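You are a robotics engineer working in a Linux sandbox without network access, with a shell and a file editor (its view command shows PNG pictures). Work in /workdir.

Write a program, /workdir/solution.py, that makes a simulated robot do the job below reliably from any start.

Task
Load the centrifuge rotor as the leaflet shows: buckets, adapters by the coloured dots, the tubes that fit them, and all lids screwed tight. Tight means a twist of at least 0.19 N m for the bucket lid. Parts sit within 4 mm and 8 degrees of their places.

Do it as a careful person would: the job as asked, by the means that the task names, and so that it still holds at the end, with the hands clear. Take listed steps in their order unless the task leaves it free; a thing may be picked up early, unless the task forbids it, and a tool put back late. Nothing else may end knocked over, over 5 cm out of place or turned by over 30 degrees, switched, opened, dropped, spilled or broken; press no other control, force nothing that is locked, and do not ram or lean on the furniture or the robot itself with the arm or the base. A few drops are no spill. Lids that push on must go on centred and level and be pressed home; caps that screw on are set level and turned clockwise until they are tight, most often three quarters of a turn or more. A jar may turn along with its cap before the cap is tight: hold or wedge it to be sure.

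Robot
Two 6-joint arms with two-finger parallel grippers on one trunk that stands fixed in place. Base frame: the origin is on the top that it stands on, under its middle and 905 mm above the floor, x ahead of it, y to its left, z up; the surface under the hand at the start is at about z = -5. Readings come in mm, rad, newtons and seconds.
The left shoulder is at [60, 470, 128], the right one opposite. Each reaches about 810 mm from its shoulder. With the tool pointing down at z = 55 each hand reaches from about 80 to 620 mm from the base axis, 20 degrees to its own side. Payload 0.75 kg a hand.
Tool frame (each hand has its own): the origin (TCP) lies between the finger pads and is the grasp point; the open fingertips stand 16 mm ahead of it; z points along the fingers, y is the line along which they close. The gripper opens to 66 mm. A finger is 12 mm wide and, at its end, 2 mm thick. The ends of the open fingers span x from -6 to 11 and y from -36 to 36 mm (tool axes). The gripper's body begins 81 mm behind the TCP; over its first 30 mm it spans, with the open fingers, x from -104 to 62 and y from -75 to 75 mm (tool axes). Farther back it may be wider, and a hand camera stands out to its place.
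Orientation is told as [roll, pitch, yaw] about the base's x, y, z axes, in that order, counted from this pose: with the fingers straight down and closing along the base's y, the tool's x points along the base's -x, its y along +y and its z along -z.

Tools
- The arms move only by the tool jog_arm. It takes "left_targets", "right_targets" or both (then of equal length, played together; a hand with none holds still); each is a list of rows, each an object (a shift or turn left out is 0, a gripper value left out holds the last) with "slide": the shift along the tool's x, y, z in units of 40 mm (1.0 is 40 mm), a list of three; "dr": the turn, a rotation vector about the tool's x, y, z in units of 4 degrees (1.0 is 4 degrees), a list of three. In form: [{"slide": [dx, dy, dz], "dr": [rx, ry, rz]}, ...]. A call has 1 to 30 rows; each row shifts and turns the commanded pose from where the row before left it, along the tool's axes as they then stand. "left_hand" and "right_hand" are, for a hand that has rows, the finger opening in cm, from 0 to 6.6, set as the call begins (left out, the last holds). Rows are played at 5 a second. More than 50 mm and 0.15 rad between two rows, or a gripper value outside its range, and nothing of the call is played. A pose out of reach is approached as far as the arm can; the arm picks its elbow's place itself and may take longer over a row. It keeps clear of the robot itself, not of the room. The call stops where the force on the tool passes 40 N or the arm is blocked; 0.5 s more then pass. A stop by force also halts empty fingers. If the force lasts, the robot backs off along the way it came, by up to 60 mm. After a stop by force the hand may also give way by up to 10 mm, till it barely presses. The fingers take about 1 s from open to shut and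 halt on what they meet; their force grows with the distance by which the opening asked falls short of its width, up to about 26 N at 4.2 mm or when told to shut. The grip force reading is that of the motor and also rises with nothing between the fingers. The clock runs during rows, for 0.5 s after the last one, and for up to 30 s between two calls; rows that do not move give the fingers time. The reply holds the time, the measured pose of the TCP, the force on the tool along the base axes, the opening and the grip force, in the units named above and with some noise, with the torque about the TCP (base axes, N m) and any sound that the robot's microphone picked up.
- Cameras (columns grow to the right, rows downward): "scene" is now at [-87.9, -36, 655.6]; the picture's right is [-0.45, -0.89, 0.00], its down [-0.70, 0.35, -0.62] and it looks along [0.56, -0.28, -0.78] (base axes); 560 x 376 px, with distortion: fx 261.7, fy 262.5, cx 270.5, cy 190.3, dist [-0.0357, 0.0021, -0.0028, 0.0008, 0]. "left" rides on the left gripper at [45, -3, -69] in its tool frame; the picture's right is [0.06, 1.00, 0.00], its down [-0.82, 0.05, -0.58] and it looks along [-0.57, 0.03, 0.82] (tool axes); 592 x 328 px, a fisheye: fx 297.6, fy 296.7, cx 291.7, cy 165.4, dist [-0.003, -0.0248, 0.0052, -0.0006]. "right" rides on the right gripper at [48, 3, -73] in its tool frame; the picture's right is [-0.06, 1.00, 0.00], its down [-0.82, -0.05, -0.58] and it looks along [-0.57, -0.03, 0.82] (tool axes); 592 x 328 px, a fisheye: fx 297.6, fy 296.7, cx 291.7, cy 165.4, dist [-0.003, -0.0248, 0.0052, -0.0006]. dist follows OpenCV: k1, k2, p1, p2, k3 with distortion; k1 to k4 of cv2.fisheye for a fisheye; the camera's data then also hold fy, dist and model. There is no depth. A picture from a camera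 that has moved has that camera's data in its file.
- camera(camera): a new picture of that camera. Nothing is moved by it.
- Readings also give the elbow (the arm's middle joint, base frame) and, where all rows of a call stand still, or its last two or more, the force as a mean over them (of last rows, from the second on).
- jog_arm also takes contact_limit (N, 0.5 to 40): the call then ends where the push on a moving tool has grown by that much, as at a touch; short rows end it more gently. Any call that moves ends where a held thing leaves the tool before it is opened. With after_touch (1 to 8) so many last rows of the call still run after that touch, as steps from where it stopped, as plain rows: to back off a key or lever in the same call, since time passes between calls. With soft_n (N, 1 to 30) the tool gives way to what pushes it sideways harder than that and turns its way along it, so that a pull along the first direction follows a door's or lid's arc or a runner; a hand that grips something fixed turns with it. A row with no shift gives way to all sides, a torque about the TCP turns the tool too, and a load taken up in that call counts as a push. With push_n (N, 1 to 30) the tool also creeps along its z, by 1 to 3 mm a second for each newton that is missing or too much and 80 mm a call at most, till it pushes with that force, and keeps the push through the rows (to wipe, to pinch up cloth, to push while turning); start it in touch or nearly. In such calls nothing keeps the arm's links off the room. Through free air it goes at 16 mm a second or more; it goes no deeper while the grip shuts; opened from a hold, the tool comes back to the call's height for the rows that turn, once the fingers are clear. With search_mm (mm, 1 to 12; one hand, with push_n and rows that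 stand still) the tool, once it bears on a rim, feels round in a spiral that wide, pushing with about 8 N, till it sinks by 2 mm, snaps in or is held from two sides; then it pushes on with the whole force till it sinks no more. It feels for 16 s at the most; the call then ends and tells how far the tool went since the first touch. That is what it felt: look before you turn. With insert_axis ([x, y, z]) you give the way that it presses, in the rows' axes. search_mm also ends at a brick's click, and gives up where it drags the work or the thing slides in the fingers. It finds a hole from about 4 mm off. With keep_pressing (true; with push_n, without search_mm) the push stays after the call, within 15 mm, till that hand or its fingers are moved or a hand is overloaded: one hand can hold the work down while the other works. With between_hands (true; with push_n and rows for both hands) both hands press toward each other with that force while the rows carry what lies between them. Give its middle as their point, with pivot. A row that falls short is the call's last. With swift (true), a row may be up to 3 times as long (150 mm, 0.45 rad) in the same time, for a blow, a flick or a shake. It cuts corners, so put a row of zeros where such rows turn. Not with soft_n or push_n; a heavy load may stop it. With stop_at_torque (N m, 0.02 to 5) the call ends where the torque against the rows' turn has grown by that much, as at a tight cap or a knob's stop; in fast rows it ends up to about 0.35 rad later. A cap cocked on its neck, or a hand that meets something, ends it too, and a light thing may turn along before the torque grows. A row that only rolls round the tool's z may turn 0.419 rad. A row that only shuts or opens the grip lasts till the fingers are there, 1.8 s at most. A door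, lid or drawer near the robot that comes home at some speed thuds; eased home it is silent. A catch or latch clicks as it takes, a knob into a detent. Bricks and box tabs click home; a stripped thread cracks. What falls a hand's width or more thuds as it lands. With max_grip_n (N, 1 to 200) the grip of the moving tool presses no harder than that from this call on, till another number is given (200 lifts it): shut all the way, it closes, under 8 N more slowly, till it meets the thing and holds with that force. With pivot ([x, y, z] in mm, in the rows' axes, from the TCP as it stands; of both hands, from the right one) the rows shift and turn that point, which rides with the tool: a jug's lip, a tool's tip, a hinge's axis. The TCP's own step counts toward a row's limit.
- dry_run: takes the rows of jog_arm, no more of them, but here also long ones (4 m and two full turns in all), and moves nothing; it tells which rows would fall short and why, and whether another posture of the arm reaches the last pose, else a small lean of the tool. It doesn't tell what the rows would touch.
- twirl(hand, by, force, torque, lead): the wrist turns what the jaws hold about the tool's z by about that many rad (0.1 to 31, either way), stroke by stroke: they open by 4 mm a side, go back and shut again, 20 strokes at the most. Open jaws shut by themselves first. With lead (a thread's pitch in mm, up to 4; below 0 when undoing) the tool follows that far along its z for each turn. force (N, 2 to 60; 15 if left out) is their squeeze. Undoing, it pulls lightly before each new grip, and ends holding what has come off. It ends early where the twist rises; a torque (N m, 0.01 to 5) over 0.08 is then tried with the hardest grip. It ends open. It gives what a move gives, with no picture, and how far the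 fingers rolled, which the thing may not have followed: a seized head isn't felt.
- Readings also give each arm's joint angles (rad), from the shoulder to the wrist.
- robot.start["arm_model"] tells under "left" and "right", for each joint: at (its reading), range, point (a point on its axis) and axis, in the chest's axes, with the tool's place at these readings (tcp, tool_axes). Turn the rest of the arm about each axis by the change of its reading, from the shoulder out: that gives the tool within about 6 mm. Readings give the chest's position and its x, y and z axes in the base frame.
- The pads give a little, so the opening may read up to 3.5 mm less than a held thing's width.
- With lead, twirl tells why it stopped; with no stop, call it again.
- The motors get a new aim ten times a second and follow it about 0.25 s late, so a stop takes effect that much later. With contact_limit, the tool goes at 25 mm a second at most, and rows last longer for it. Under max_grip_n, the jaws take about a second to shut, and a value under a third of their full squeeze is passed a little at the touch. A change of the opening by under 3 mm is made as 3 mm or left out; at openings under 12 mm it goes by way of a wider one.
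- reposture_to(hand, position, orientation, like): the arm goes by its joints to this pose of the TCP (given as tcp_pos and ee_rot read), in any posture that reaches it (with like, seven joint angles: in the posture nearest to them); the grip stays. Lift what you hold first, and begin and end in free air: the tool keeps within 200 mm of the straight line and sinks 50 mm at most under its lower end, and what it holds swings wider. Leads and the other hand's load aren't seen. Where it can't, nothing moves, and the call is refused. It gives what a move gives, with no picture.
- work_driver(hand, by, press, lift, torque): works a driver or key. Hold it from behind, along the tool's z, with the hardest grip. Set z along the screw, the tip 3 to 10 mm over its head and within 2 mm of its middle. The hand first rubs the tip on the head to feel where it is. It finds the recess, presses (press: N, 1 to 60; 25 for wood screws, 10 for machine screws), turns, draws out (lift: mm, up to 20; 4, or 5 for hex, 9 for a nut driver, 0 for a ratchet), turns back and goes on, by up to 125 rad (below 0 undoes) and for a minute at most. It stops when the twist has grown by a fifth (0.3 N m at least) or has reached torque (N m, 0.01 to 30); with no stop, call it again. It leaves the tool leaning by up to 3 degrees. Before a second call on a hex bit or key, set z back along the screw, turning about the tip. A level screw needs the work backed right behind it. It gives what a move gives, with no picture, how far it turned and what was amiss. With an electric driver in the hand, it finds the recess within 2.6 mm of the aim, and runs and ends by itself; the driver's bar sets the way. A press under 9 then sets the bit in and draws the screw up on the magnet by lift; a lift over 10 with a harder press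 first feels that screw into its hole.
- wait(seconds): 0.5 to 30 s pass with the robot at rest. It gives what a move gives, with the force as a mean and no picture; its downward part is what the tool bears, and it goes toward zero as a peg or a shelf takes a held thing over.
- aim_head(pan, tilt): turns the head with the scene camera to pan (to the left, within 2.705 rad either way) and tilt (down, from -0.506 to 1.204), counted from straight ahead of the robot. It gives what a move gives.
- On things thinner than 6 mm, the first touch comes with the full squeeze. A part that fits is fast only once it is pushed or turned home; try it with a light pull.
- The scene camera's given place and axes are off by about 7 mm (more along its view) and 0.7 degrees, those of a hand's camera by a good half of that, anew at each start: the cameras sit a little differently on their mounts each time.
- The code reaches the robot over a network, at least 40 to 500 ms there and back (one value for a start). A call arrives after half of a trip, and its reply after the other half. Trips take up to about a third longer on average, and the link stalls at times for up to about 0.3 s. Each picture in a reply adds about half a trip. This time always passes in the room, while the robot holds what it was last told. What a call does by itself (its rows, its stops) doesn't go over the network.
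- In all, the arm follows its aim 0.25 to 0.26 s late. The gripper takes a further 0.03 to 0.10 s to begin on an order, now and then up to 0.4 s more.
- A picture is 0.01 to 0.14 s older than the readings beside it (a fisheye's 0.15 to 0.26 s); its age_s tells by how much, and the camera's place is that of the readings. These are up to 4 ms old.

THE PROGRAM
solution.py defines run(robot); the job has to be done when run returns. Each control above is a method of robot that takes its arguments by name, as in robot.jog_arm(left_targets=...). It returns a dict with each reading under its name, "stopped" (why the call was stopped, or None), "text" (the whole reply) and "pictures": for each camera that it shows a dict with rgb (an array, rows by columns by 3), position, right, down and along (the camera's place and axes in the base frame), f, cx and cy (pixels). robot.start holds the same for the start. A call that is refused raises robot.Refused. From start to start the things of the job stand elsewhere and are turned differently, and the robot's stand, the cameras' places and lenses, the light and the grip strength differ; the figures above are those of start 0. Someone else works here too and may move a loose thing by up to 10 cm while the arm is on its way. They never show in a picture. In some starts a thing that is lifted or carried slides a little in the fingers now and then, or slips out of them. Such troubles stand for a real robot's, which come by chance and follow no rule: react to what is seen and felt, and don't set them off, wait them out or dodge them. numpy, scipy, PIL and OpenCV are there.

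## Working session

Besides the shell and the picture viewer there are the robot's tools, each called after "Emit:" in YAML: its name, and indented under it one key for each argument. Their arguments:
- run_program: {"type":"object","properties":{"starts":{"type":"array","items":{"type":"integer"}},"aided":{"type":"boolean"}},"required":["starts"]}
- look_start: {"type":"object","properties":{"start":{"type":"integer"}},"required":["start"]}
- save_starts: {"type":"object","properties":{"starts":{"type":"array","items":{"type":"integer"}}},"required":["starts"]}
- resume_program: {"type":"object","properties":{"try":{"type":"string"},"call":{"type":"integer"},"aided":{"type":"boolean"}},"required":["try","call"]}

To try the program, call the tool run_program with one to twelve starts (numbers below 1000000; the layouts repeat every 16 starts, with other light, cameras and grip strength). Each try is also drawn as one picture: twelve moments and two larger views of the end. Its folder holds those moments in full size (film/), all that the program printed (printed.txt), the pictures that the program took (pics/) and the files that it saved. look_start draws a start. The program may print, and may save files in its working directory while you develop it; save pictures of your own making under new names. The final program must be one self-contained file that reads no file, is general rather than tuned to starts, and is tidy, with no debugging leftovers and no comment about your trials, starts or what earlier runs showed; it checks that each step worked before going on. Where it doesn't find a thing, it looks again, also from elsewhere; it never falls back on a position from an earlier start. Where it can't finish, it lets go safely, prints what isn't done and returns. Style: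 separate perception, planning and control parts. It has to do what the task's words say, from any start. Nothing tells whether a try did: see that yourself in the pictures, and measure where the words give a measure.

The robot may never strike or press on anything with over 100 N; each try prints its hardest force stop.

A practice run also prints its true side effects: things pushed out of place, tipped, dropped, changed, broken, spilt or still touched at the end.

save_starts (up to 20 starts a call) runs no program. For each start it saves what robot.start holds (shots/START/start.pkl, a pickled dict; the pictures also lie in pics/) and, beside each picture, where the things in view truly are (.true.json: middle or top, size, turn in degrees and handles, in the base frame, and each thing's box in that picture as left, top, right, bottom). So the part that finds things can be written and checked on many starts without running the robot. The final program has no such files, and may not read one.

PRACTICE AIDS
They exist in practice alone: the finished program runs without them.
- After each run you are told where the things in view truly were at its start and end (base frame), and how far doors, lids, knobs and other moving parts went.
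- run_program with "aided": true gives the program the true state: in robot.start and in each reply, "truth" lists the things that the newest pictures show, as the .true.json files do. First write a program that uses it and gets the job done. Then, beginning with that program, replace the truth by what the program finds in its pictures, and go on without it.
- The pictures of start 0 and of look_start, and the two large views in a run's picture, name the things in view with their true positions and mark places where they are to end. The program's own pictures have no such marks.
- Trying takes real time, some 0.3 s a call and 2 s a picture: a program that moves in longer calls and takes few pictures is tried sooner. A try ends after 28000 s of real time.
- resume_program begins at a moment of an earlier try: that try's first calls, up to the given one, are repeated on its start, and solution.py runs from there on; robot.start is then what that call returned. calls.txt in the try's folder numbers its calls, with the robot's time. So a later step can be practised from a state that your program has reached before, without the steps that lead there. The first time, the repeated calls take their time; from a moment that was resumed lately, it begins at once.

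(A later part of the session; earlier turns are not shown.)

```bash
cd /workdir && sed -n 420,523p src/c_perception.py; cat src/d_planning.py
```

```text
            pull[slots] += rows.T @ (towards - weight @ miss)
        after = np.linalg.solve(np.eye(size) + self.covariance @ information, self.covariance)
        return after @ pull, (after + after.T) / 2

    def observe(self, view, sought=()):
        """Correct the estimate by one picture; tells how well each thing in view matches it."""
        rig = view.rig
        self.covariance[rig.slots, rig.slots] += rig.DRIFT ** 2
        if isinstance(rig, HandRig):
            before = rig.tool(view.reading)
            rig.values[rig.SAG] = 0
            self._forget(rig.slots[rig.SAG], np.diag(rig.DOUBT[rig.SAG] ** 2))
            for thing in self.things:
                if thing.held:
                    thing.pose = rig.tool(view.reading) @ inverse(before) @ thing.pose
        seen_at = self._first_guess(view, sought)
        change, matches, things = np.zeros(len(self.covariance)), {}, self.things
        for reach, least in ((6, 0), (4, 0), (2.5, self.MATCH - 0.05), (2, self.MATCH)):
            evidence = {thing: view.evidence(outline, seen_at[thing], reach)
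                        for thing, outline in self._outlines(view, seen_at, things).items()}
            matches.update({thing: found[2] for thing, found in evidence.items()})
            things = [thing for thing in evidence if matches[thing] >= least]
            for _ in range(2):
                change, after = self._weigh(view, {t: evidence[t] for t in things}, seen_at, change)
            seen_at = self._in_camera(view, change)
        if max(matches.values(), default=0) > self.MATCH + 0.1:
            self.covariance = after
            rig.values += change[rig.slots]
            for thing in self.things:
                thing.pose = rig.camera(view.reading) @ seen_at[thing]
        return matches

    def reconsider(self, view, things, motions):
        """Move the things by one of the motions if the last then fits the picture clearly better."""
        thing, camera = things[-1], view.rig.camera(view.reading)
        seen_at = self._in_camera(view, np.zeros(len(self.covariance)))
        others = self._in_front(thing, {t: pose for t, pose in seen_at.items() if t not in things[:-1]})
        others = [] if thing.held else others
        guesses = [inverse(camera) @ motion @ thing.pose for motion in motions]
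        outlines = [view.outline(thing, guess, others) for guess in guesses]
        scores = [np.sum(view.contrast(o.pixels, o.normals, o.cues, 2.0) - 0.2) if len(o.cues) else 0
                  for o in outlines]

        def fitted(guess):
            freedom = step_map(guess[:3, :3], -UP * thing.shape.height) * [1.5, 1.5, 2, 0.02, 0.02, 0.02]
            return view.fit(thing, guess, freedom @ freedom.T, others)

        best = max((fitted(guesses[index]) for index in np.argsort(scores)[-6:]), key=lambda fit: fit.support)
        if best.support < max(fitted(seen_at[thing]).support, 0) + 10:
            return False
        motion = camera @ best.seen_at @ inverse(thing.pose)
        for moved in things:
            moved.pose = motion @ moved.pose
        return True

    def aim_pins(self, view, bucket):
        seen_at = self._in_camera(view, np.zeros(len(self.covariance)))
        bucket.pose = bucket.pose @ spin(view.pin_turn(bucket, seen_at[bucket], self._in_front(bucket, seen_at)))

    def search(self, view, kind, spots, ignore=()):
        """Poses of standing parts of this kind at spots that no known thing takes up, best first."""
        shape, camera = SHAPES[kind], view.rig.camera(view.reading)
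        known = [thing for thing in self.things if thing not in ignore]
        for other in known:
            spots = spots[norm(spots - other.middle[:2]) > other.shape.radius + shape.radius - 6]
        others = [(other.kind, inverse(camera) @ other.pose) for other in known]
        feet = np.c_[spots, np.full(len(spots), RACK_FLOOR if kind.endswith("tube") else 0)]
        scores = view.silhouette_scores(kind, camera, feet, np.tile(UP, (len(feet), 1)))
        freedom = step_map(camera[:3, :3].T, np.zeros(3)) * [5, 5, 2, 0.01, 0.01, 0.05]
        found = []
        for _ in range(16):
            best = scores.argmax()
            if scores[best] < 0.08:
                break
            pose, colour = shift(*feet[best]), scores[best]
            if kind == "rotor":
                pose, colour = self._read_dots(view, camera, pose)
            fit = view.fit(Thing(kind), inverse(camera) @ pose, freedom @ freedom.T, others)
            if fit.match > 0.42 and fit.match + colour > (0.7 if kind == "lid" else 0.95):
                found.append((fit.match + colour / 2, camera @ fit.seen_at))
            scores[norm(feet - feet[best]) < 1.2 * shape.radius + 5] = 0
        poses = []
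        for _, pose in sorted(found, key=lambda entry: -entry[0]):
            pose = make_pose(rot_z(bearing(pose[:, 0])), (*pose[:2, 3], feet[0, 2]))
            if all(norm(pose[:2, 3] - other[:2, 3]) > 1.8 * shape.radius for other in poses):
                poses.append(pose)
        return poses

    @staticmethod
    def _read_dots(view, camera, pose):
        """The rotor's pose with the blue dots on its x axis, and how clearly the dots show."""
        tries = grid(np.arange(-10, 11, 2), np.arange(-10, 11, 2), np.radians(np.arange(-90, 90, 3)))
        dot = ring_edges(0, DOT_RADIUS * 0.6, ANY, 6)[:, :3]
        scores = 0
        for quarter, colour in enumerate(("blue", "yellow") * 2):
            angle = tries[:, 2] + quarter * np.pi / 2
            centres = np.c_[tries[:, 0] + DOT_PLACE * np.cos(angle), tries[:, 1] + DOT_PLACE * np.sin(angle),
                            np.full(len(tries), HUB_TOP)]
            pixels = view.lens.project(apply(inverse(camera) @ pose, centres[:, None] + dot))
            scores = scores + likeness(sample(view.image, pixels), colour).mean(1) / 4
        x, y, yaw = tries[np.argmax(scores)]
        return pose @ shift(x, y) @ spin(yaw), np.max(scores)


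# ======================================================================================
# Planning
# ======================================================================================


@dataclass(frozen=True)
class Handling:
    """How a kind of part is gripped and put into the rotor."""
    depth: float        # of the finger pads below its top
    width: float        # of the grip that holds it
    opening: float      # of the fingers round it
    seat: float         # of its foot above the foot of what carries it
    mouth: float        # above its seat, where it begins to enter


HANDLING = {
    "bucket": Handling(9, 51.5, 66, 12, 56),
    "blue adapter": Handling(5, 42.5, 62, 4, 74),
    "yellow adapter": Handling(5, 42.5, 62, 4, 74),
    "wide tube": Handling(5, 32.7, 54, 6, 84),
    "slim tube": Handling(5, 20.7, 44, 6, 84),
    "lid": Handling(11, 55.5, 66, 73.5, 4.5),
}
LOADS = (("bucket", "blue adapter", "wide tube", "lid"), ("bucket", "yellow adapter", "slim tube", "lid"))
TILTS = np.radians([0, 5, 10, 15, 20, 25, 30, 35, 40, 45, -10, -20, -30, -40, -45])
HEADINGS = np.radians(np.arange(0, 360, 15))
HOVER = 55.0
SPARE = 0.15


class Slot:
    """One of the rotor's four places, with the parts that it is to get and those that it has."""

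    def __init__(self, rotor, quarter):
        self.rotor, self.quarter = rotor, quarter
        self.kinds = LOADS[quarter % 2]
        self.parts = []
        self.tight = False

    @property
    def frame(self):
        return self.rotor.pose @ spin(self.quarter * np.pi / 2) @ shift(SLOT_PLACE)

    def seat(self, kind):
        level = self.kinds.index(kind)
        below = self.frame if level == 0 else self.parts[level == 2].pose
        return below @ shift(z=HANDLING[kind].seat)


@dataclass
class Move:
    """Carry a part into a slot or, to take it up afresh, to a free spot on the tray."""
    cost: float
    side: str
    part: Thing
    tilt: float
    take: float         # the hand's heading about the part's axis where it is taken
    put: float          # and about the axis of its place
    slot: Slot = None
    spot: np.ndarray = None

    @property
    def place(self):
        return self.slot.seat(self.part.kind) if self.slot else self.spot


def grasp(kind, heading, tilt, deeper=0.0):
    """The tool's pose in the frame of the part that it grips."""
    height = SHAPES[kind].height - HANDLING[kind].depth - deeper
    pads = shift(0 if kind == "lid" else -2, 0, -9)
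    return make_pose(rot_z(heading) @ rot_y(-tilt) @ DOWN, UP * height) @ pads


def hand_points(opening):
    """Points on the outside of the hand, in the tool's frame."""
    fingers = [grid(xs, (opening / 2 + out) * np.array([-1, 1]), [z]) for xs, out, z in
               (((-3, 9), 2, 16), ((-9, 13), 10, -2), ((-16, 20), 22, -20), ((-24, 24), 45, -35))]
    return np.vstack(fingers + [grid((25, 65), (-20, 20), [-58]),
                                grid(np.linspace(-104, 62, 5), np.linspace(-75, 75, 5), [-81]),
                                grid((-110, 62), (-75, 75), [-140])])


def part_points(part):
    """Points on the outside of a part, in its frame."""
    rings = [(z, radius) for bottom, top, radius in part.shape.barrels for z in (bottom, top)]
    rings += [(PIN_HEIGHT - PIN_RADIUS, PIN_END)] * (part.kind == "bucket")
    return np.vstack([ring_edges(z, radius, ANY, 10)[:, :3] for z, radius in rings])


def stance_of(rig, tool):
    """The wrist's position, the hand's swing from the arm's own direction, its pitch and its lean."""
    wrist = apply(tool, -UP * HAND_LENGTH)
    heading, pitch, lean = Rotation.from_matrix(tool[:3, :3] @ DOWN).as_euler("ZYX")
    return np.r_[wrist, wrap(heading - bearing(wrist - rig.shoulder)), pitch, lean]


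def tool_at(rig, stance):
    heading = stance[3] + bearing(stance[:3] - rig.shoulder)
    rotation = rot_z(heading) @ rot_y(stance[4]) @ rot_x(stance[5]) @ DOWN
    return make_pose(rotation, stance[:3]) @ shift(z=HAND_LENGTH)


def between(rig, start, goal, step):
    """Evenly spaced tool poses that lead from the start to the goal."""
    a, b = stance_of(rig, start), stance_of(rig, goal)
    count = int(max(norm(goal[:3, 3] - start[:3, 3]) / step, norm(b[3:] - a[3:]) / 0.12)) + 1
    return [tool_at(rig, stance) for stance in np.linspace(a, b, count + 1)[1:]]


class Planner:
    """Chooses arms, grasps and routes from what the world's estimate holds."""

    def __init__(self, world, rigs):
        self.world, self.rigs = world, rigs
        self.fixtures = [(0, 0, 60, 900)] + [(*rig.shoulder[:2], 85, 170) for rig in rigs.values()]
        self.tray = None
        self.spots = np.zeros((0, 2))

    def map_tray(self):
        """Take the tray's direction, its free area and the rack from where the parts stand."""
        places = np.array([thing.middle[:2] for thing in self.world.things], np.float32)
        across = np.linalg.svd(places - places.mean(0))[2][1]
        self.tray = shift(*self.world.of_kind("rotor")[0].middle[:2]) @ spin(bearing(across * np.sign(across[0])))
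        hull = cv2.convexHull(places)
        spots = grid(*(np.arange(low, high, 15.0) for low, high in zip(places.min(0), places.max(0))))
        self.spots = np.array([spot for spot in spots if cv2.pointPolygonTest(hull, spot.tolist(), True) > -8])
        self.fixtures += [(*thing.middle[:2], 42, RACK_TOP) for thing in self.world.things
                          if thing.kind.endswith("tube")]

    def obstacles(self, ignore=()):
        """Upright cylinders (x, y, radius, top) that cover all that stands about."""
        discs = list(self.fixtures)
        for thing in self.world.things:
            if thing in ignore:
                continue
            radius = max(barrel[2] for barrel in thing.shape.barrels)
            for x, y, z in np.linspace(thing.pose[:3, 3], thing.top, 4 if slant(thing.pose) > 0.2 else 2):
                discs.append((x, y, radius, z + radius * np.sin(slant(thing.pose))))
            if thing.kind == "bucket":
                discs.append((*thing.middle[:2], PIN_END, thing.middle[2] + 11))
            if thing.kind == "rotor":
                discs.append((*thing.middle[:2], np.hypot(FORK_END, FORK_OUTER), HUB_TOP))
        return np.array(discs)

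    def sink(self, tool, points, discs, margin):
        """How far the tool must rise to lift the points, given in its frame, over all near them."""
        points = apply(tool, points)
        near = norm(points[:, None, :2] - discs[:, :2]) < discs[:, 2] + margin
        heights = (near * discs[:, 3]).max(1)
        if self.tray is not None:
            ahead, left, _ = apply(inverse(self.tray), points).T
            # A shelf runs along the tray's far side, and the leaflet stands at its left end.
            heights = np.maximum(heights, np.where(ahead > 215, 900, np.where(left > 480, 240, 0)))
        return np.max(heights - points[:, 2])

    def route(self, side, start, goal, points, ignore=()):
        """Tool poses that carry the points over all in between, or None if out of reach."""
        rig, discs = self.rigs[side], self.obstacles(ignore)
        line = [start] + between(rig, start, goal, 22)
        own = np.array([tool[2, 3] for tool in line])
        need = own + [max(self.sink(tool, points, discs, 12) + 14, 0) for tool in line]
        need = np.maximum(need, np.maximum(np.r_[need[1:], 0], np.r_[0, need[:-1]]))
        arch = np.minimum(np.maximum.accumulate(need), np.maximum.accumulate(need[::-1])[::-1])
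        raised = [shift(z=lift) @ tool for lift, tool in zip(arch - own, line)]
        if not all(rig.reaches(tool, -0.03) for tool in raised):
            return None
        return between(rig, start, raised[0], 18) + raised[1:] + between(rig, raised[-1], goal, 12)

    def resting_pose(self, side, outward, height):
        """The hand drawn in, with the arm turned outward by this angle."""
        rig = self.rigs[side]
        wrist = rig.shoulder + rot_z(outward * np.sign(rig.shoulder[1])) @ [240, 0, 0]
        return tool_at(rig, np.r_[wrist[:2], height + HAND_LENGTH, 0, 0, 0])

    def viewpoint(self, side, targets, swing, tilt=0.0, lean=0.0):
        """A free tool pose, held so, whose camera looks at the first of the targets that allows one."""
        rig, discs = self.rigs[side], self.obstacles()
        for target in targets:
            heading = bearing(target - rig.shoulder) + swing
            for distance in (120, 160, 200):
                tool = (make_pose(rot_z(heading) @ rot_y(-tilt) @ rot_x(lean) @ DOWN, target)
                        @ shift(0.3 * distance, 0, -distance))
                if rig.reaches(tool, 0.35) and self.sink(tool, hand_points(FULL_OPENING), discs, 30) < -35:
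                    return tool
        return None

    def _heading_costs(self, side, kind, place, tilt, lift, discs, liked_swing=0.0):
        """For each heading, the cost of gripping a part at this place; infinite where it can't be."""
        rig, costs = self.rigs[side], np.full(len(HEADINGS), np.inf)
        points = hand_points(HANDLING[kind].opening)
        if norm(place[:2, 3] - rig.shoulder[:2]) < 800:
            for index, heading in enumerate(HEADINGS):
                tool = place @ grasp(kind, heading, tilt)
                poses = (shift(z=lift) @ tool, tool, tool @ shift(z=-HOVER))
                if (tool[2, 2] < -0.6 and abs(tool[2, 1]) < 0.2 and all(rig.reaches(p, SPARE) for p in poses)
                        and self.sink(tool, points, discs, 4) < -2):
                    costs[index] = (0.02 * abs(stance_of(rig, tool)[3] - liked_swing)
                                    + 0.2 * (self.sink(tool, points, discs, 15) > -2))
        return costs

    def _direct(self, side, part, start, slot=None, spot=None):
        """The cheapest way for one arm to carry the part from the start pose, or None."""
        kind = part.kind
        place = slot.seat(kind) if slot else spot
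        around_start = self.obstacles([part])
        around_place = self.obstacles([part] + (slot.parts if slot else []))
        tops = [thing.top[2] for thing in self.world.things if thing.seated]
        lift = max(tops + [HUB_TOP]) + 18 - place[2, 3] if slot else 60
        screwed = kind == "lid" and slot is not None
        for tilt in TILTS:
            take = self._heading_costs(side, kind, start, tilt, 60, around_start)
            if np.isinf(take).all():
                continue
            put = self._heading_costs(side, kind, place, tilt, lift, around_place, 1.5 * screwed)
            costs = take[:, None] + put
            if kind == "bucket":
                costs += 0.3 * np.abs(np.cos(2 * HEADINGS))[:, None]    # the camera sees a pin best aslant
                if slot:
                    costs[np.abs(np.sin(HEADINGS[:, None] - HEADINGS)) > 0.01] = np.inf
            for i, j in zip(*np.unravel_index(np.argsort(costs, None)[:3], costs.shape)):
                if np.isinf(costs[i, j]):
                    break
                held = grasp(kind, HEADINGS[i], tilt)
                points = np.vstack([hand_points(HANDLING[kind].width), apply(inverse(held), part_points(part))])
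                above = shift(z=lift) @ place @ grasp(kind, HEADINGS[j], tilt)
                route = self.route(side, start @ held, above, points, [part])
                if route and all(self.rigs[side].reaches(tool, SPARE / 2) for tool in route):
                    awkward = (tilt / (0.25 if screwed else 0.6)) ** 2
                    return Move(costs[i, j] + awkward, side, part, tilt, HEADINGS[i], HEADINGS[j], slot, spot)
        return None

    def _relays(self, part, slot):
        """First legs of ways that set the part down on the tray nearer to the slot."""
        discs = self.obstacles([part])
        room = (norm(self.spots[:, None] - discs[:, :2]) - discs[:, 2]).min(1)
        spots = self.spots[room > part.shape.radius + 18]
        reach = {side: np.maximum(norm(spots - rig.shoulder[:2]), 450) for side, rig in self.rigs.items()}
        for first in self.rigs if len(spots) else ():
            for second in self.rigs:
                best = np.argmin(np.maximum(reach[first], reach[second] + 30) + 0.05 * norm(spots - part.middle[:2]))
                spot = shift(*spots[best])
                last = self._direct(second, part, spot, slot)
                move = last and self._direct(first, part, part.pose, spot=spot)
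                if move:
                    move.cost += last.cost + 0.8
                    yield move

    def best_move(self, slot, side_costs):
        """The best next move toward the slot's next part, or None."""
        kind = slot.kinds[len(slot.parts)]
        parts = [part for part in self.world.of_kind(kind) if not part.seated]
        moves = [move for part in parts for side in self.rigs
                 if (move := self._direct(side, part, part.pose, slot))]
        if not kind.endswith("tube") and all(move.cost > 0.8 for move in moves):
            moves += [move for part in parts for move in self._relays(part, slot)]
        return min(moves, key=lambda move: move.cost + side_costs[move.side], default=None)

    def turning_room(self, side, lid, tool, held):
        """How far the tool, which has the pose held in the lid's frame, can turn the lid clockwise."""
        rig, discs = self.rigs[side], self.obstacles([lid])
        roll = rig.joints(tool)[5]
        for angle in np.arange(0.1, 6.3, 0.1):
            turned = tool @ inverse(held) @ spin(-angle) @ held
            before, roll = roll, rig.joints(turned)[5]
            if roll < before or not rig.reaches(turned) or self.sink(turned, hand_points(FULL_OPENING), discs, 3) > 0:
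                break
        return angle - 0.1

    def stroke(self, side, lid):
        """The grasp from which the seated lid can be turned farthest, or None."""
        rig, discs = self.rigs[side], self.obstacles([lid])
        for deeper, tilt in ((0, 0), (14, 0), (14, 0.06), (10, 0.12), (5, 0.2), (0, 0.3)):
            grasps = [grasp("lid", heading, tilt, deeper) for heading in HEADINGS]
            grasps = [held for held in grasps if rig.reaches(lid.pose @ held, 0.04)
                      and self.sink(lid.pose @ held, hand_points(FULL_OPENING), discs, 3) < 0]
            rooms = [self.turning_room(side, lid, lid.pose @ held, held) for held in grasps]
            if max(rooms, default=0) > 1.2:
                return grasps[np.argmax(rooms)]
        return None
```

```bash
cd /workdir && cat src/e_control.py src/f_job.py
```

```text
# ======================================================================================
# Control
# ======================================================================================


class Setback(Exception):
    """A step did not work out; it may be tried again."""


class Unfinished(Exception):
    """The job cannot be carried on."""


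def given_pose(picture):
    u, _, v = np.linalg.svd(np.array([picture["right"], picture["down"], picture["along"]]).T)
    return make_pose(u @ v, picture["position"])


class Link:
    """Calls the robot and keeps its newest readings."""

    def __init__(self, robot):
        self.robot = robot
        self.readings = dict(robot.start)

    def call(self, name, **arguments):
        try:
            reply = getattr(self.robot, name)(**arguments)
        except self.robot.Refused as refusal:
            raise Setback(f"{name} was refused: {refusal}") from refusal
        self.readings.update(reply)
        return reply

    def picture(self, camera):
        return self.call("camera", camera=camera)["pictures"][camera]


def joint_give(joints):
    """How far the joints sag from their command, and how far friction holds them back from it."""
    load = (norm(apply(forward(joints), -UP * HAND_LENGTH / 2)[:2]) - 120) / 300
    return (np.array([0, 20 * load, 7, 0, 0, 0]) * 1e-3,
            np.array([2.8, 9 + 10 * load, 7.5, 3.2, 4.3, 3.4]) * 1e-3)


def command_for(joints, drag):
    """The command that holds the joints here; drag tells which way it pulls each, from -1 to 1."""
    sag, band = joint_give(joints)
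    return joints - sag + drag * band


def rows_between(start, end):
    """Rows that take the commanded joint angles from the start to the end."""
    step = offset(inverse(forward(start)) @ forward(end), np.eye(4))
    if norm(step[:3]) > 45 or norm(step[3:]) > 0.145:
        return rows_between(start, (start + end) / 2) + rows_between((start + end) / 2, end)
    return [{"slide": (step[:3] / 40).tolist(), "dr": (np.degrees(step[3:]) / 4).tolist()}]


class Arm:
    """Moves one arm through true tool poses, leading each joint by its sag and friction."""
    LEAST_STEP = np.array([1.0, 2.0, 1.2, 1.5, 1.2, 2.5]) * 1e-3

    def __init__(self, link, side):
        self.link, self.side = link, side
        mount = inverse(self._read_tool()) @ given_pose(link.picture(side))
        self.rig = HandRig(SHOULDERS[side], mount)
        self.drag = np.zeros(6)
        self.load = None
        self.calibrated = False

    def reading(self, name):
        return np.array(self.link.readings[f"{self.side}_{name}"], float)

    def _read_tool(self):
        rotation = Rotation.from_euler("xyz", self.reading("ee_rot")).as_matrix() @ DOWN
        return make_pose(rotation, self.reading("tcp_pos"))

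    @property
    def joints(self):
        return backward(shift(*-self.rig.shoulder) @ self._read_tool())

    @property
    def tool(self):
        return self.rig.tool(self.joints)

    @property
    def opening(self):
        return float(self.reading("grip_width"))

    def view(self):
        return View(self.link.picture(self.side), self.rig, self.joints, self.opening)

    def _jog(self, rows, **options):
        """Play the rows; tells why the robot stopped early, if it did."""
        for first in range(0, len(rows), 30):
            before = self.tool
            reply = self.link.call("jog_arm", **{f"{self.side}_targets": rows[first:first + 30]}, **options)
            if self.load:
                self.load.pose = self.tool @ inverse(before) @ self.load.pose
            if reply["stopped"]:
                return reply["stopped"]
        return None

    def attempt(self, poses, touching=False, **options):
        """Follow the poses; tells why the robot stopped early, if it did."""
        start = aim = self.joints
        path = np.array([self.rig.joints(pose) for pose in poses])
        commands, drag = [command_for(start, self.drag)], np.clip(self.drag, -0.5, 0.5)
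        for index, joints in enumerate(path):
            ahead = path[index:] - aim
            far = np.abs(ahead) > self.LEAST_STEP
            drag = np.where(far.any(0), np.sign(ahead[far.argmax(0), range(6)]), drag)
            aim = np.where((np.abs(drag) == 1) & ((joints - aim) * drag > 0), joints, aim)
            commands.append(command_for(aim, drag))
        rows = [row for pair in zip(commands, commands[1:]) for row in rows_between(*pair)]
        stopped = self._jog(rows + [{}, {}], **options)
        sag, band = joint_give(self.joints)
        self.drag = ((self.joints if stopped else commands[-1]) - self.joints + sag) / band
        if not (touching or stopped):
            moved = np.abs(self.joints - start) > 2 * self.LEAST_STEP
            self.drag = np.clip(np.where(moved, (self.drag + drag) / 2, self.drag), -1.1, 1.1)
        return stopped

    def follow(self, poses, **options):
        stopped = self.attempt(poses, **options)
        if stopped:
            raise Setback(f"the {self.side} arm stopped: {stopped}")

    def straight(self, goal, step=5.0, **options):
        """Go straight to the goal; gives the step by which the tool misses it."""
        if not self.rig.reaches(goal, -0.1):
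            raise Setback(f"the {self.side} arm does not reach that far")
        self.follow(between(self.rig, self.tool, goal, step), **options)
        return offset(self.tool, goal)

    def settle(self, goal, sideways, upward):
        """Go to the goal and correct the rest till it is within these bounds; tells whether it is."""
        for _ in range(4):
            miss = self.straight(goal)
            if norm(miss[:2]) < sideways and abs(miss[2]) < upward:
                return True
            if norm(miss[:3]) > 9:
                break
        return False

    def grip(self, opening):
        self._jog([{}], **{f"{self.side}_hand": opening / 10})

    def hold(self, part):
        self.load, part.held = part, True

    def release(self, opening):
        if self.load:
            self.load.held, self.load = False, None
        self.grip(opening)


# ======================================================================================
# The job
# ======================================================================================

CALIBRATION_STANCES = ((0, 0, 0), (0.5, 0.4, 0.2), (1.5, -0.2, -0.2), (2.5, 0.1, 0.1), (1.2, 0.25, 0.3),
                       (0, -0.35, 0), (-1.2, 0.25, -0.3), (-2.5, 0.1, -0.1), (-1.5, -0.2, 0.2), (-0.4, 0.5, -0.2))
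THREAD_PITCH = 3.0
TIGHT_TORQUE = 0.33


class Loader:
    """Does the steps of the leaflet in their order and checks each."""

    def __init__(self, robot):
        self.link = Link(robot)
        self.arms = {side: Arm(self.link, side) for side in SHOULDERS}
        self.head = HeadRig()
        rigs = {side: arm.rig for side, arm in self.arms.items()}
        self.world = World([self.head, *rigs.values()])
        self.planner = Planner(self.world, rigs)
        self.active = None
        self.slots = []

    # ---- getting about

    def travel(self, arm, goal, **options):
        points = hand_points(arm.opening if arm.load else FULL_OPENING)
        if arm.load:
            points = np.vstack([points, apply(inverse(arm.tool) @ arm.load.pose, part_points(arm.load))])
        route = self.planner.route(arm.side, arm.tool, goal, points, [arm.load])
        if not route:
            via = self.planner.resting_pose(arm.side, -0.6, 270)
            legs = [self.planner.route(arm.side, *ends, points, [arm.load]) for ends in ((arm.tool, via), (via, goal))]
            if not all(legs):
                raise Setback(f"there is no free way for the {arm.side} arm")
            route = legs[0] + legs[1]
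        arm.follow(route, **options)

    def park(self, arm):
        self.travel(arm, self.planner.resting_pose(arm.side, -0.3, 295))
        self.travel(arm, self.planner.resting_pose(arm.side, 0.7, 295))

    def activate(self, side):
        """Make this the arm that works, with the other out of its way."""
        arm = self.arms.get(side)
        if self.active and self.active is not arm:
            self.park(self.active)
        self.active = arm
        return arm

    # ---- looking

    def head_view(self, pan, tilt):
        self.link.call("aim_head", pan=float(pan), tilt=float(tilt))
        picture = self.link.picture("scene")
        return View(picture, self.head, given_pose(picture))

    def survey(self):
        """Find the rotor and all parts with the scene camera."""
        pan, _ = self.link.readings["head pan, tilt"]
        for turn, tilt in ((0, 1.0), (-0.35, 0.9), (0.35, 0.9), (0, 0.75)):
            view = self.head_view(pan + turn, tilt)
            for kind, count in WANTED.items():
                rotors, missing = self.world.of_kind("rotor"), count - len(self.world.of_kind(kind))
                if kind == "rotor":
                    spots = grid(np.arange(150, 520, 8), np.arange(-520, 520, 8))
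                elif rotors:
                    spots = rotors[0].middle[:2] + grid(np.arange(-220, 220, 4), np.arange(-460, 460, 4))
                else:
                    break
                for pose in self.world.search(view, kind, spots)[:missing] if missing else ():
                    self.world.loosen_standing(self.world.add(kind, pose), 20)
            self.world.observe(view)
            if len(self.world.things) == sum(WANTED.values()):
                break
        else:
            missing = [kind for kind, count in WANTED.items() if len(self.world.of_kind(kind)) < count]
            raise Unfinished("not found: " + ", ".join(missing))
        for bucket in self.world.of_kind("bucket"):
            self.world.aim_pins(view, bucket)
        for thing in self.world.things[1:]:
            self.world.widen(thing, [4, 4, 0, 0, 0, 0.15])
        self.planner.map_tray()
        self.slots = [Slot(self.world.things[0], quarter) for quarter in range(4)]

    def calibrate(self, arm):
        """Look at the things from many sides to learn where the arm and its camera truly are."""
        rotor, *parts = self.world.things
        parts.sort(key=lambda part: (part.kind == "lid", abs(norm(part.middle - arm.rig.shoulder) - 380)))
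        targets = [rotor.middle + UP * 50] + [part.middle for part in parts]
        good = 0
        self.travel(arm, self.planner.resting_pose(arm.side, -0.3, 295))
        for stance in CALIBRATION_STANCES:
            tool = self.planner.viewpoint(arm.side, targets, *stance)
            if tool is not None:
                self.travel(arm, tool)
                good += max(self.world.observe(arm.view()).values(), default=0) > 0.7
        if good < 5:
            raise Setback(f"the {arm.side} camera does not see the things where they should be")
        arm.calibrated = True

    def locate(self, arm, part, doubt):
        """Look closely at a part that is about to be taken."""
        view, before = arm.view(), part.pose
        self.world.loosen_standing(part, doubt)
        match = self.world.observe(view, [part]).get(part, 0)
        if part.kind == "bucket" and match > 0.4:
            self.world.aim_pins(view, part)
            self.world.loosen_standing(part, 1)
            match = self.world.observe(view).get(part, 0)
        if match < 0.5:
            part.pose, part.lost = before, True
            raise Setback(f"the {part.kind} is not where it was")

    def inspect_load(self, arm):
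        """See how the part sits in the fingers."""
        part = arm.load
        if abs(arm.opening - HANDLING[part.kind].width) > 5:
            raise Setback(f"the {part.kind} is not in the fingers")
        self.world.loosen(part, [1.2, 0.5, 2, 0.015, 0.05, 0.03], arm.tool @ shift(2, 0, 12))
        if self.world.observe(arm.view(), [part]).get(part, 0) < World.MATCH:
            raise Setback(f"the {part.kind} is not seen in the fingers")

    def inspect_slot(self, arm, slot):
        """See how the parts in a slot sit; tells how well the uppermost matches the picture."""
        for part in slot.parts:
            pins = make_pose(slot.frame[:3, :3], apply(slot.parts[0].pose, UP * PIN_HEIGHT))
            sideways = 0.004 if part.kind == "bucket" else 0.015
            self.world.loosen(part, [0.8, 1, 0.5, sideways, 0.02, 0.01], pins)
        return self.world.observe(arm.view(), slot.parts[-1:]).get(slot.parts[-1], 0)

    # ---- handling

    def take(self, arm, move):
        part, handling = move.part, HANDLING[move.part.kind]
        held = grasp(part.kind, move.take, move.tilt)
        planned = part.pose
        self.travel(arm, part.pose @ held @ shift(z=-HOVER), **{f"{arm.side}_hand": handling.opening / 10})
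        self.locate(arm, part, 7)
        moved = offset(part.pose, planned)
        if norm(moved[:3]) > 20 or abs(moved[5]) > 0.35:
            return False
        arm.straight(part.pose @ held @ shift(z=-handling.depth - 17), 7)
        self.locate(arm, part, 2)
        if not arm.settle(part.pose @ held, 1.8, 1.8):
            raise Setback(f"the fingers do not get round the {part.kind}")
        arm.grip(0)
        if abs(arm.opening - handling.width) > 4:
            arm.release(handling.opening)
            raise Setback(f"the fingers missed the {part.kind}")
        arm.hold(part)
        arm.straight(shift(z=50 if part.kind.endswith("tube") else 25) @ arm.tool, 7)
        self.inspect_load(arm)
        return True

    def tool_for(self, arm, move, height):
        """The tool's pose that has its load at this height above the move's place."""
        held = inverse(arm.load.pose) @ arm.tool
        heading = move.take if arm.load.kind == "bucket" else bearing(held[:, 1]) - np.pi / 2
        return move.place @ shift(z=height) @ spin(move.put - heading) @ held

    def lower(self, arm, move, height, touching=True):
        """Lower the load to this height above its place; gives the height that it got to."""
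        arm.straight(self.tool_for(arm, move, height), touching=touching)
        return (inverse(move.place) @ arm.load.pose)[2, 3]

    def line_up(self, arm, move, high, low, tolerance):
        """Come down from the one height to the other till the load hangs right above its place."""
        for _ in range(4):
            self.lower(arm, move, (high + low) / 2, touching=False)
            self.inspect_load(arm)
            self.lower(arm, move, low, touching=False)
            if norm((inverse(move.place) @ arm.load.pose)[:2, 3]) < tolerance:
                return
            tolerance *= 1.3
            arm.straight(self.tool_for(arm, move, high), 7)
        raise Setback(f"the {arm.load.kind} does not come over its place")

    def let_go(self, arm, part):
        arm.release(HANDLING[part.kind].opening)
        arm.straight(arm.tool @ shift(z=-40), 8)

    def set_down(self, arm, move):
        self.travel(arm, self.tool_for(arm, move, 25))
        self.inspect_load(arm)
        self.lower(arm, move, 8, touching=False)
        self.lower(arm, move, -1)
        move.part.pose = make_pose(rot_z(bearing(move.part.pose[:, 0])), (*move.part.middle[:2], 0))
        self.let_go(arm, move.part)
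        self.locate(arm, move.part, 3)

    def insert(self, arm, move):
        part, slot, mouth = move.part, move.slot, HANDLING[move.part.kind].mouth
        self.travel(arm, self.tool_for(arm, move, mouth + 22))
        for _ in range(3):
            self.line_up(arm, move, mouth + 22, mouth + 3, 1.0)
            if all(self.lower(arm, move, height) < max(height, 0) + 2.5
                   for height in (mouth - 5, mouth - 15, mouth / 2 - 8, 8, -1.5)):
                break
            arm.straight(self.tool_for(arm, move, mouth + 22), 7)
        else:
            raise Setback(f"the {part.kind} does not go in")
        part.pose = nudged(part.pose, np.r_[0, 0, move.place[2, 3] - part.pose[2, 3], 0, 0, 0])
        self.let_go(arm, part)
        part.seated = True
        slot.parts.append(part)
        if self.inspect_slot(arm, slot) < 0.5:
            raise Setback(f"the {part.kind} is not seen in its place")

    def put_lid(self, arm, move):
        lid, slot = move.part, move.slot
        self.travel(arm, self.tool_for(arm, move, 68))
        self.inspect_load(arm)
        self.lower(arm, move, 35, touching=False)
        self.line_up(arm, move, 28, 7, 0.7)
        self.lower(arm, move, -1)
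        self.lower(arm, move, -3)
        lid.seated = True
        slot.parts.append(lid)
        self.tighten(arm, slot, grasp("lid", 0, move.tilt))

    def turn(self, arm, held, angle, step, **options):
        axis = arm.tool @ inverse(held)
        angles = np.linspace(0, angle, int(abs(angle) / step) + 2)[1:]
        poses = [axis @ shift(z=-THREAD_PITCH * a / (2 * np.pi)) @ spin(-a) @ held for a in angles]
        return arm.attempt(poses, touching=True, **options)

    def tighten(self, arm, slot, held):
        lid = slot.parts[-1]
        for _ in range(12):
            room = self.planner.turning_room(arm.side, lid, arm.tool, held)
            while room > 0.05:
                torque = arm.reading("wrist_torque")[2]
                if torque > TIGHT_TORQUE:
                    slot.tight = True
                    break
                if torque > 0.16:
                    self.turn(arm, held, 0.06, 0.04)
                else:
                    self.turn(arm, held, min(room, 1.8), 0.07, stop_at_torque=0.2)
                room = self.planner.turning_room(arm.side, lid, arm.tool, held)
            self.let_go(arm, lid)
            self.inspect_slot(arm, slot)
            if slot.tight:
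                return
            held = self.planner.stroke(arm.side, lid)
            self.travel(arm, lid.pose @ held @ shift(z=-35))
            arm.straight(lid.pose @ held @ shift(z=-20))
            arm.straight(lid.pose @ held)
            arm.grip(0)
            arm.hold(lid)
        raise Setback("the lid does not get tight")

    # ---- the order of work

    def next_move(self):
        """The next move of the leaflet's present step; the hardest slot is served first."""
        level = min(len(slot.parts) for slot in self.slots)
        side_costs = {side: 0.12 * (arm is not self.active) + 0.2 * (not arm.calibrated)
                      for side, arm in self.arms.items()}
        moves = [self.planner.best_move(slot, side_costs) for slot in self.slots if len(slot.parts) == level]
        if not any(moves):
            raise Unfinished("no part for the next step can be brought to the rotor")
        return max(filter(None, moves), key=lambda move: move.cost)

    def find_again(self, part):
        self.activate(None)
        picture = self.link.picture("scene")
        view = View(picture, self.head, given_pose(picture))
        spots = part.middle[:2] + grid(np.arange(-160, 160, 4), np.arange(-160, 160, 4))
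        poses = self.world.search(view, part.kind, spots, [part])
        if not poses:
            raise Unfinished(f"a {part.kind} is not found")
        part.pose, part.lost = poses[0], False
        self.world.loosen_standing(part, 5)
        self.world.observe(view)
        if part.kind == "bucket":
            self.world.aim_pins(view, part)

    def recover(self):
        arm = self.active
        if arm.load:
            raise Unfinished("holding")
        arm.straight(arm.tool @ shift(z=-40), 8)

    def advance(self):
        for part in self.world.things:
            if part.lost:
                self.find_again(part)
        move = self.next_move()
        arm = self.activate(move.side)
        if not arm.calibrated:
            self.calibrate(arm)
        elif self.take(arm, move):
            if not move.slot:
                self.set_down(arm, move)
            elif move.part.kind == "lid":
                self.put_lid(arm, move)
            else:
                self.insert(arm, move)

    def prepare(self):
        for arm in self.arms.values():
            self.park(arm)
        self.survey()

    def load(self):
        setbacks = 0
        while not all(slot.tight for slot in self.slots):
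            try:
                self.advance()
            except Setback:
                setbacks += 1
                if setbacks > 5:
                    raise
                self.recover()
        self.activate(None)


def run(robot):
    loader = Loader(robot)
    try:
        loader.prepare()
        loader.load()
    except (Setback, Unfinished) as trouble:
        print("Not done:", trouble)
```

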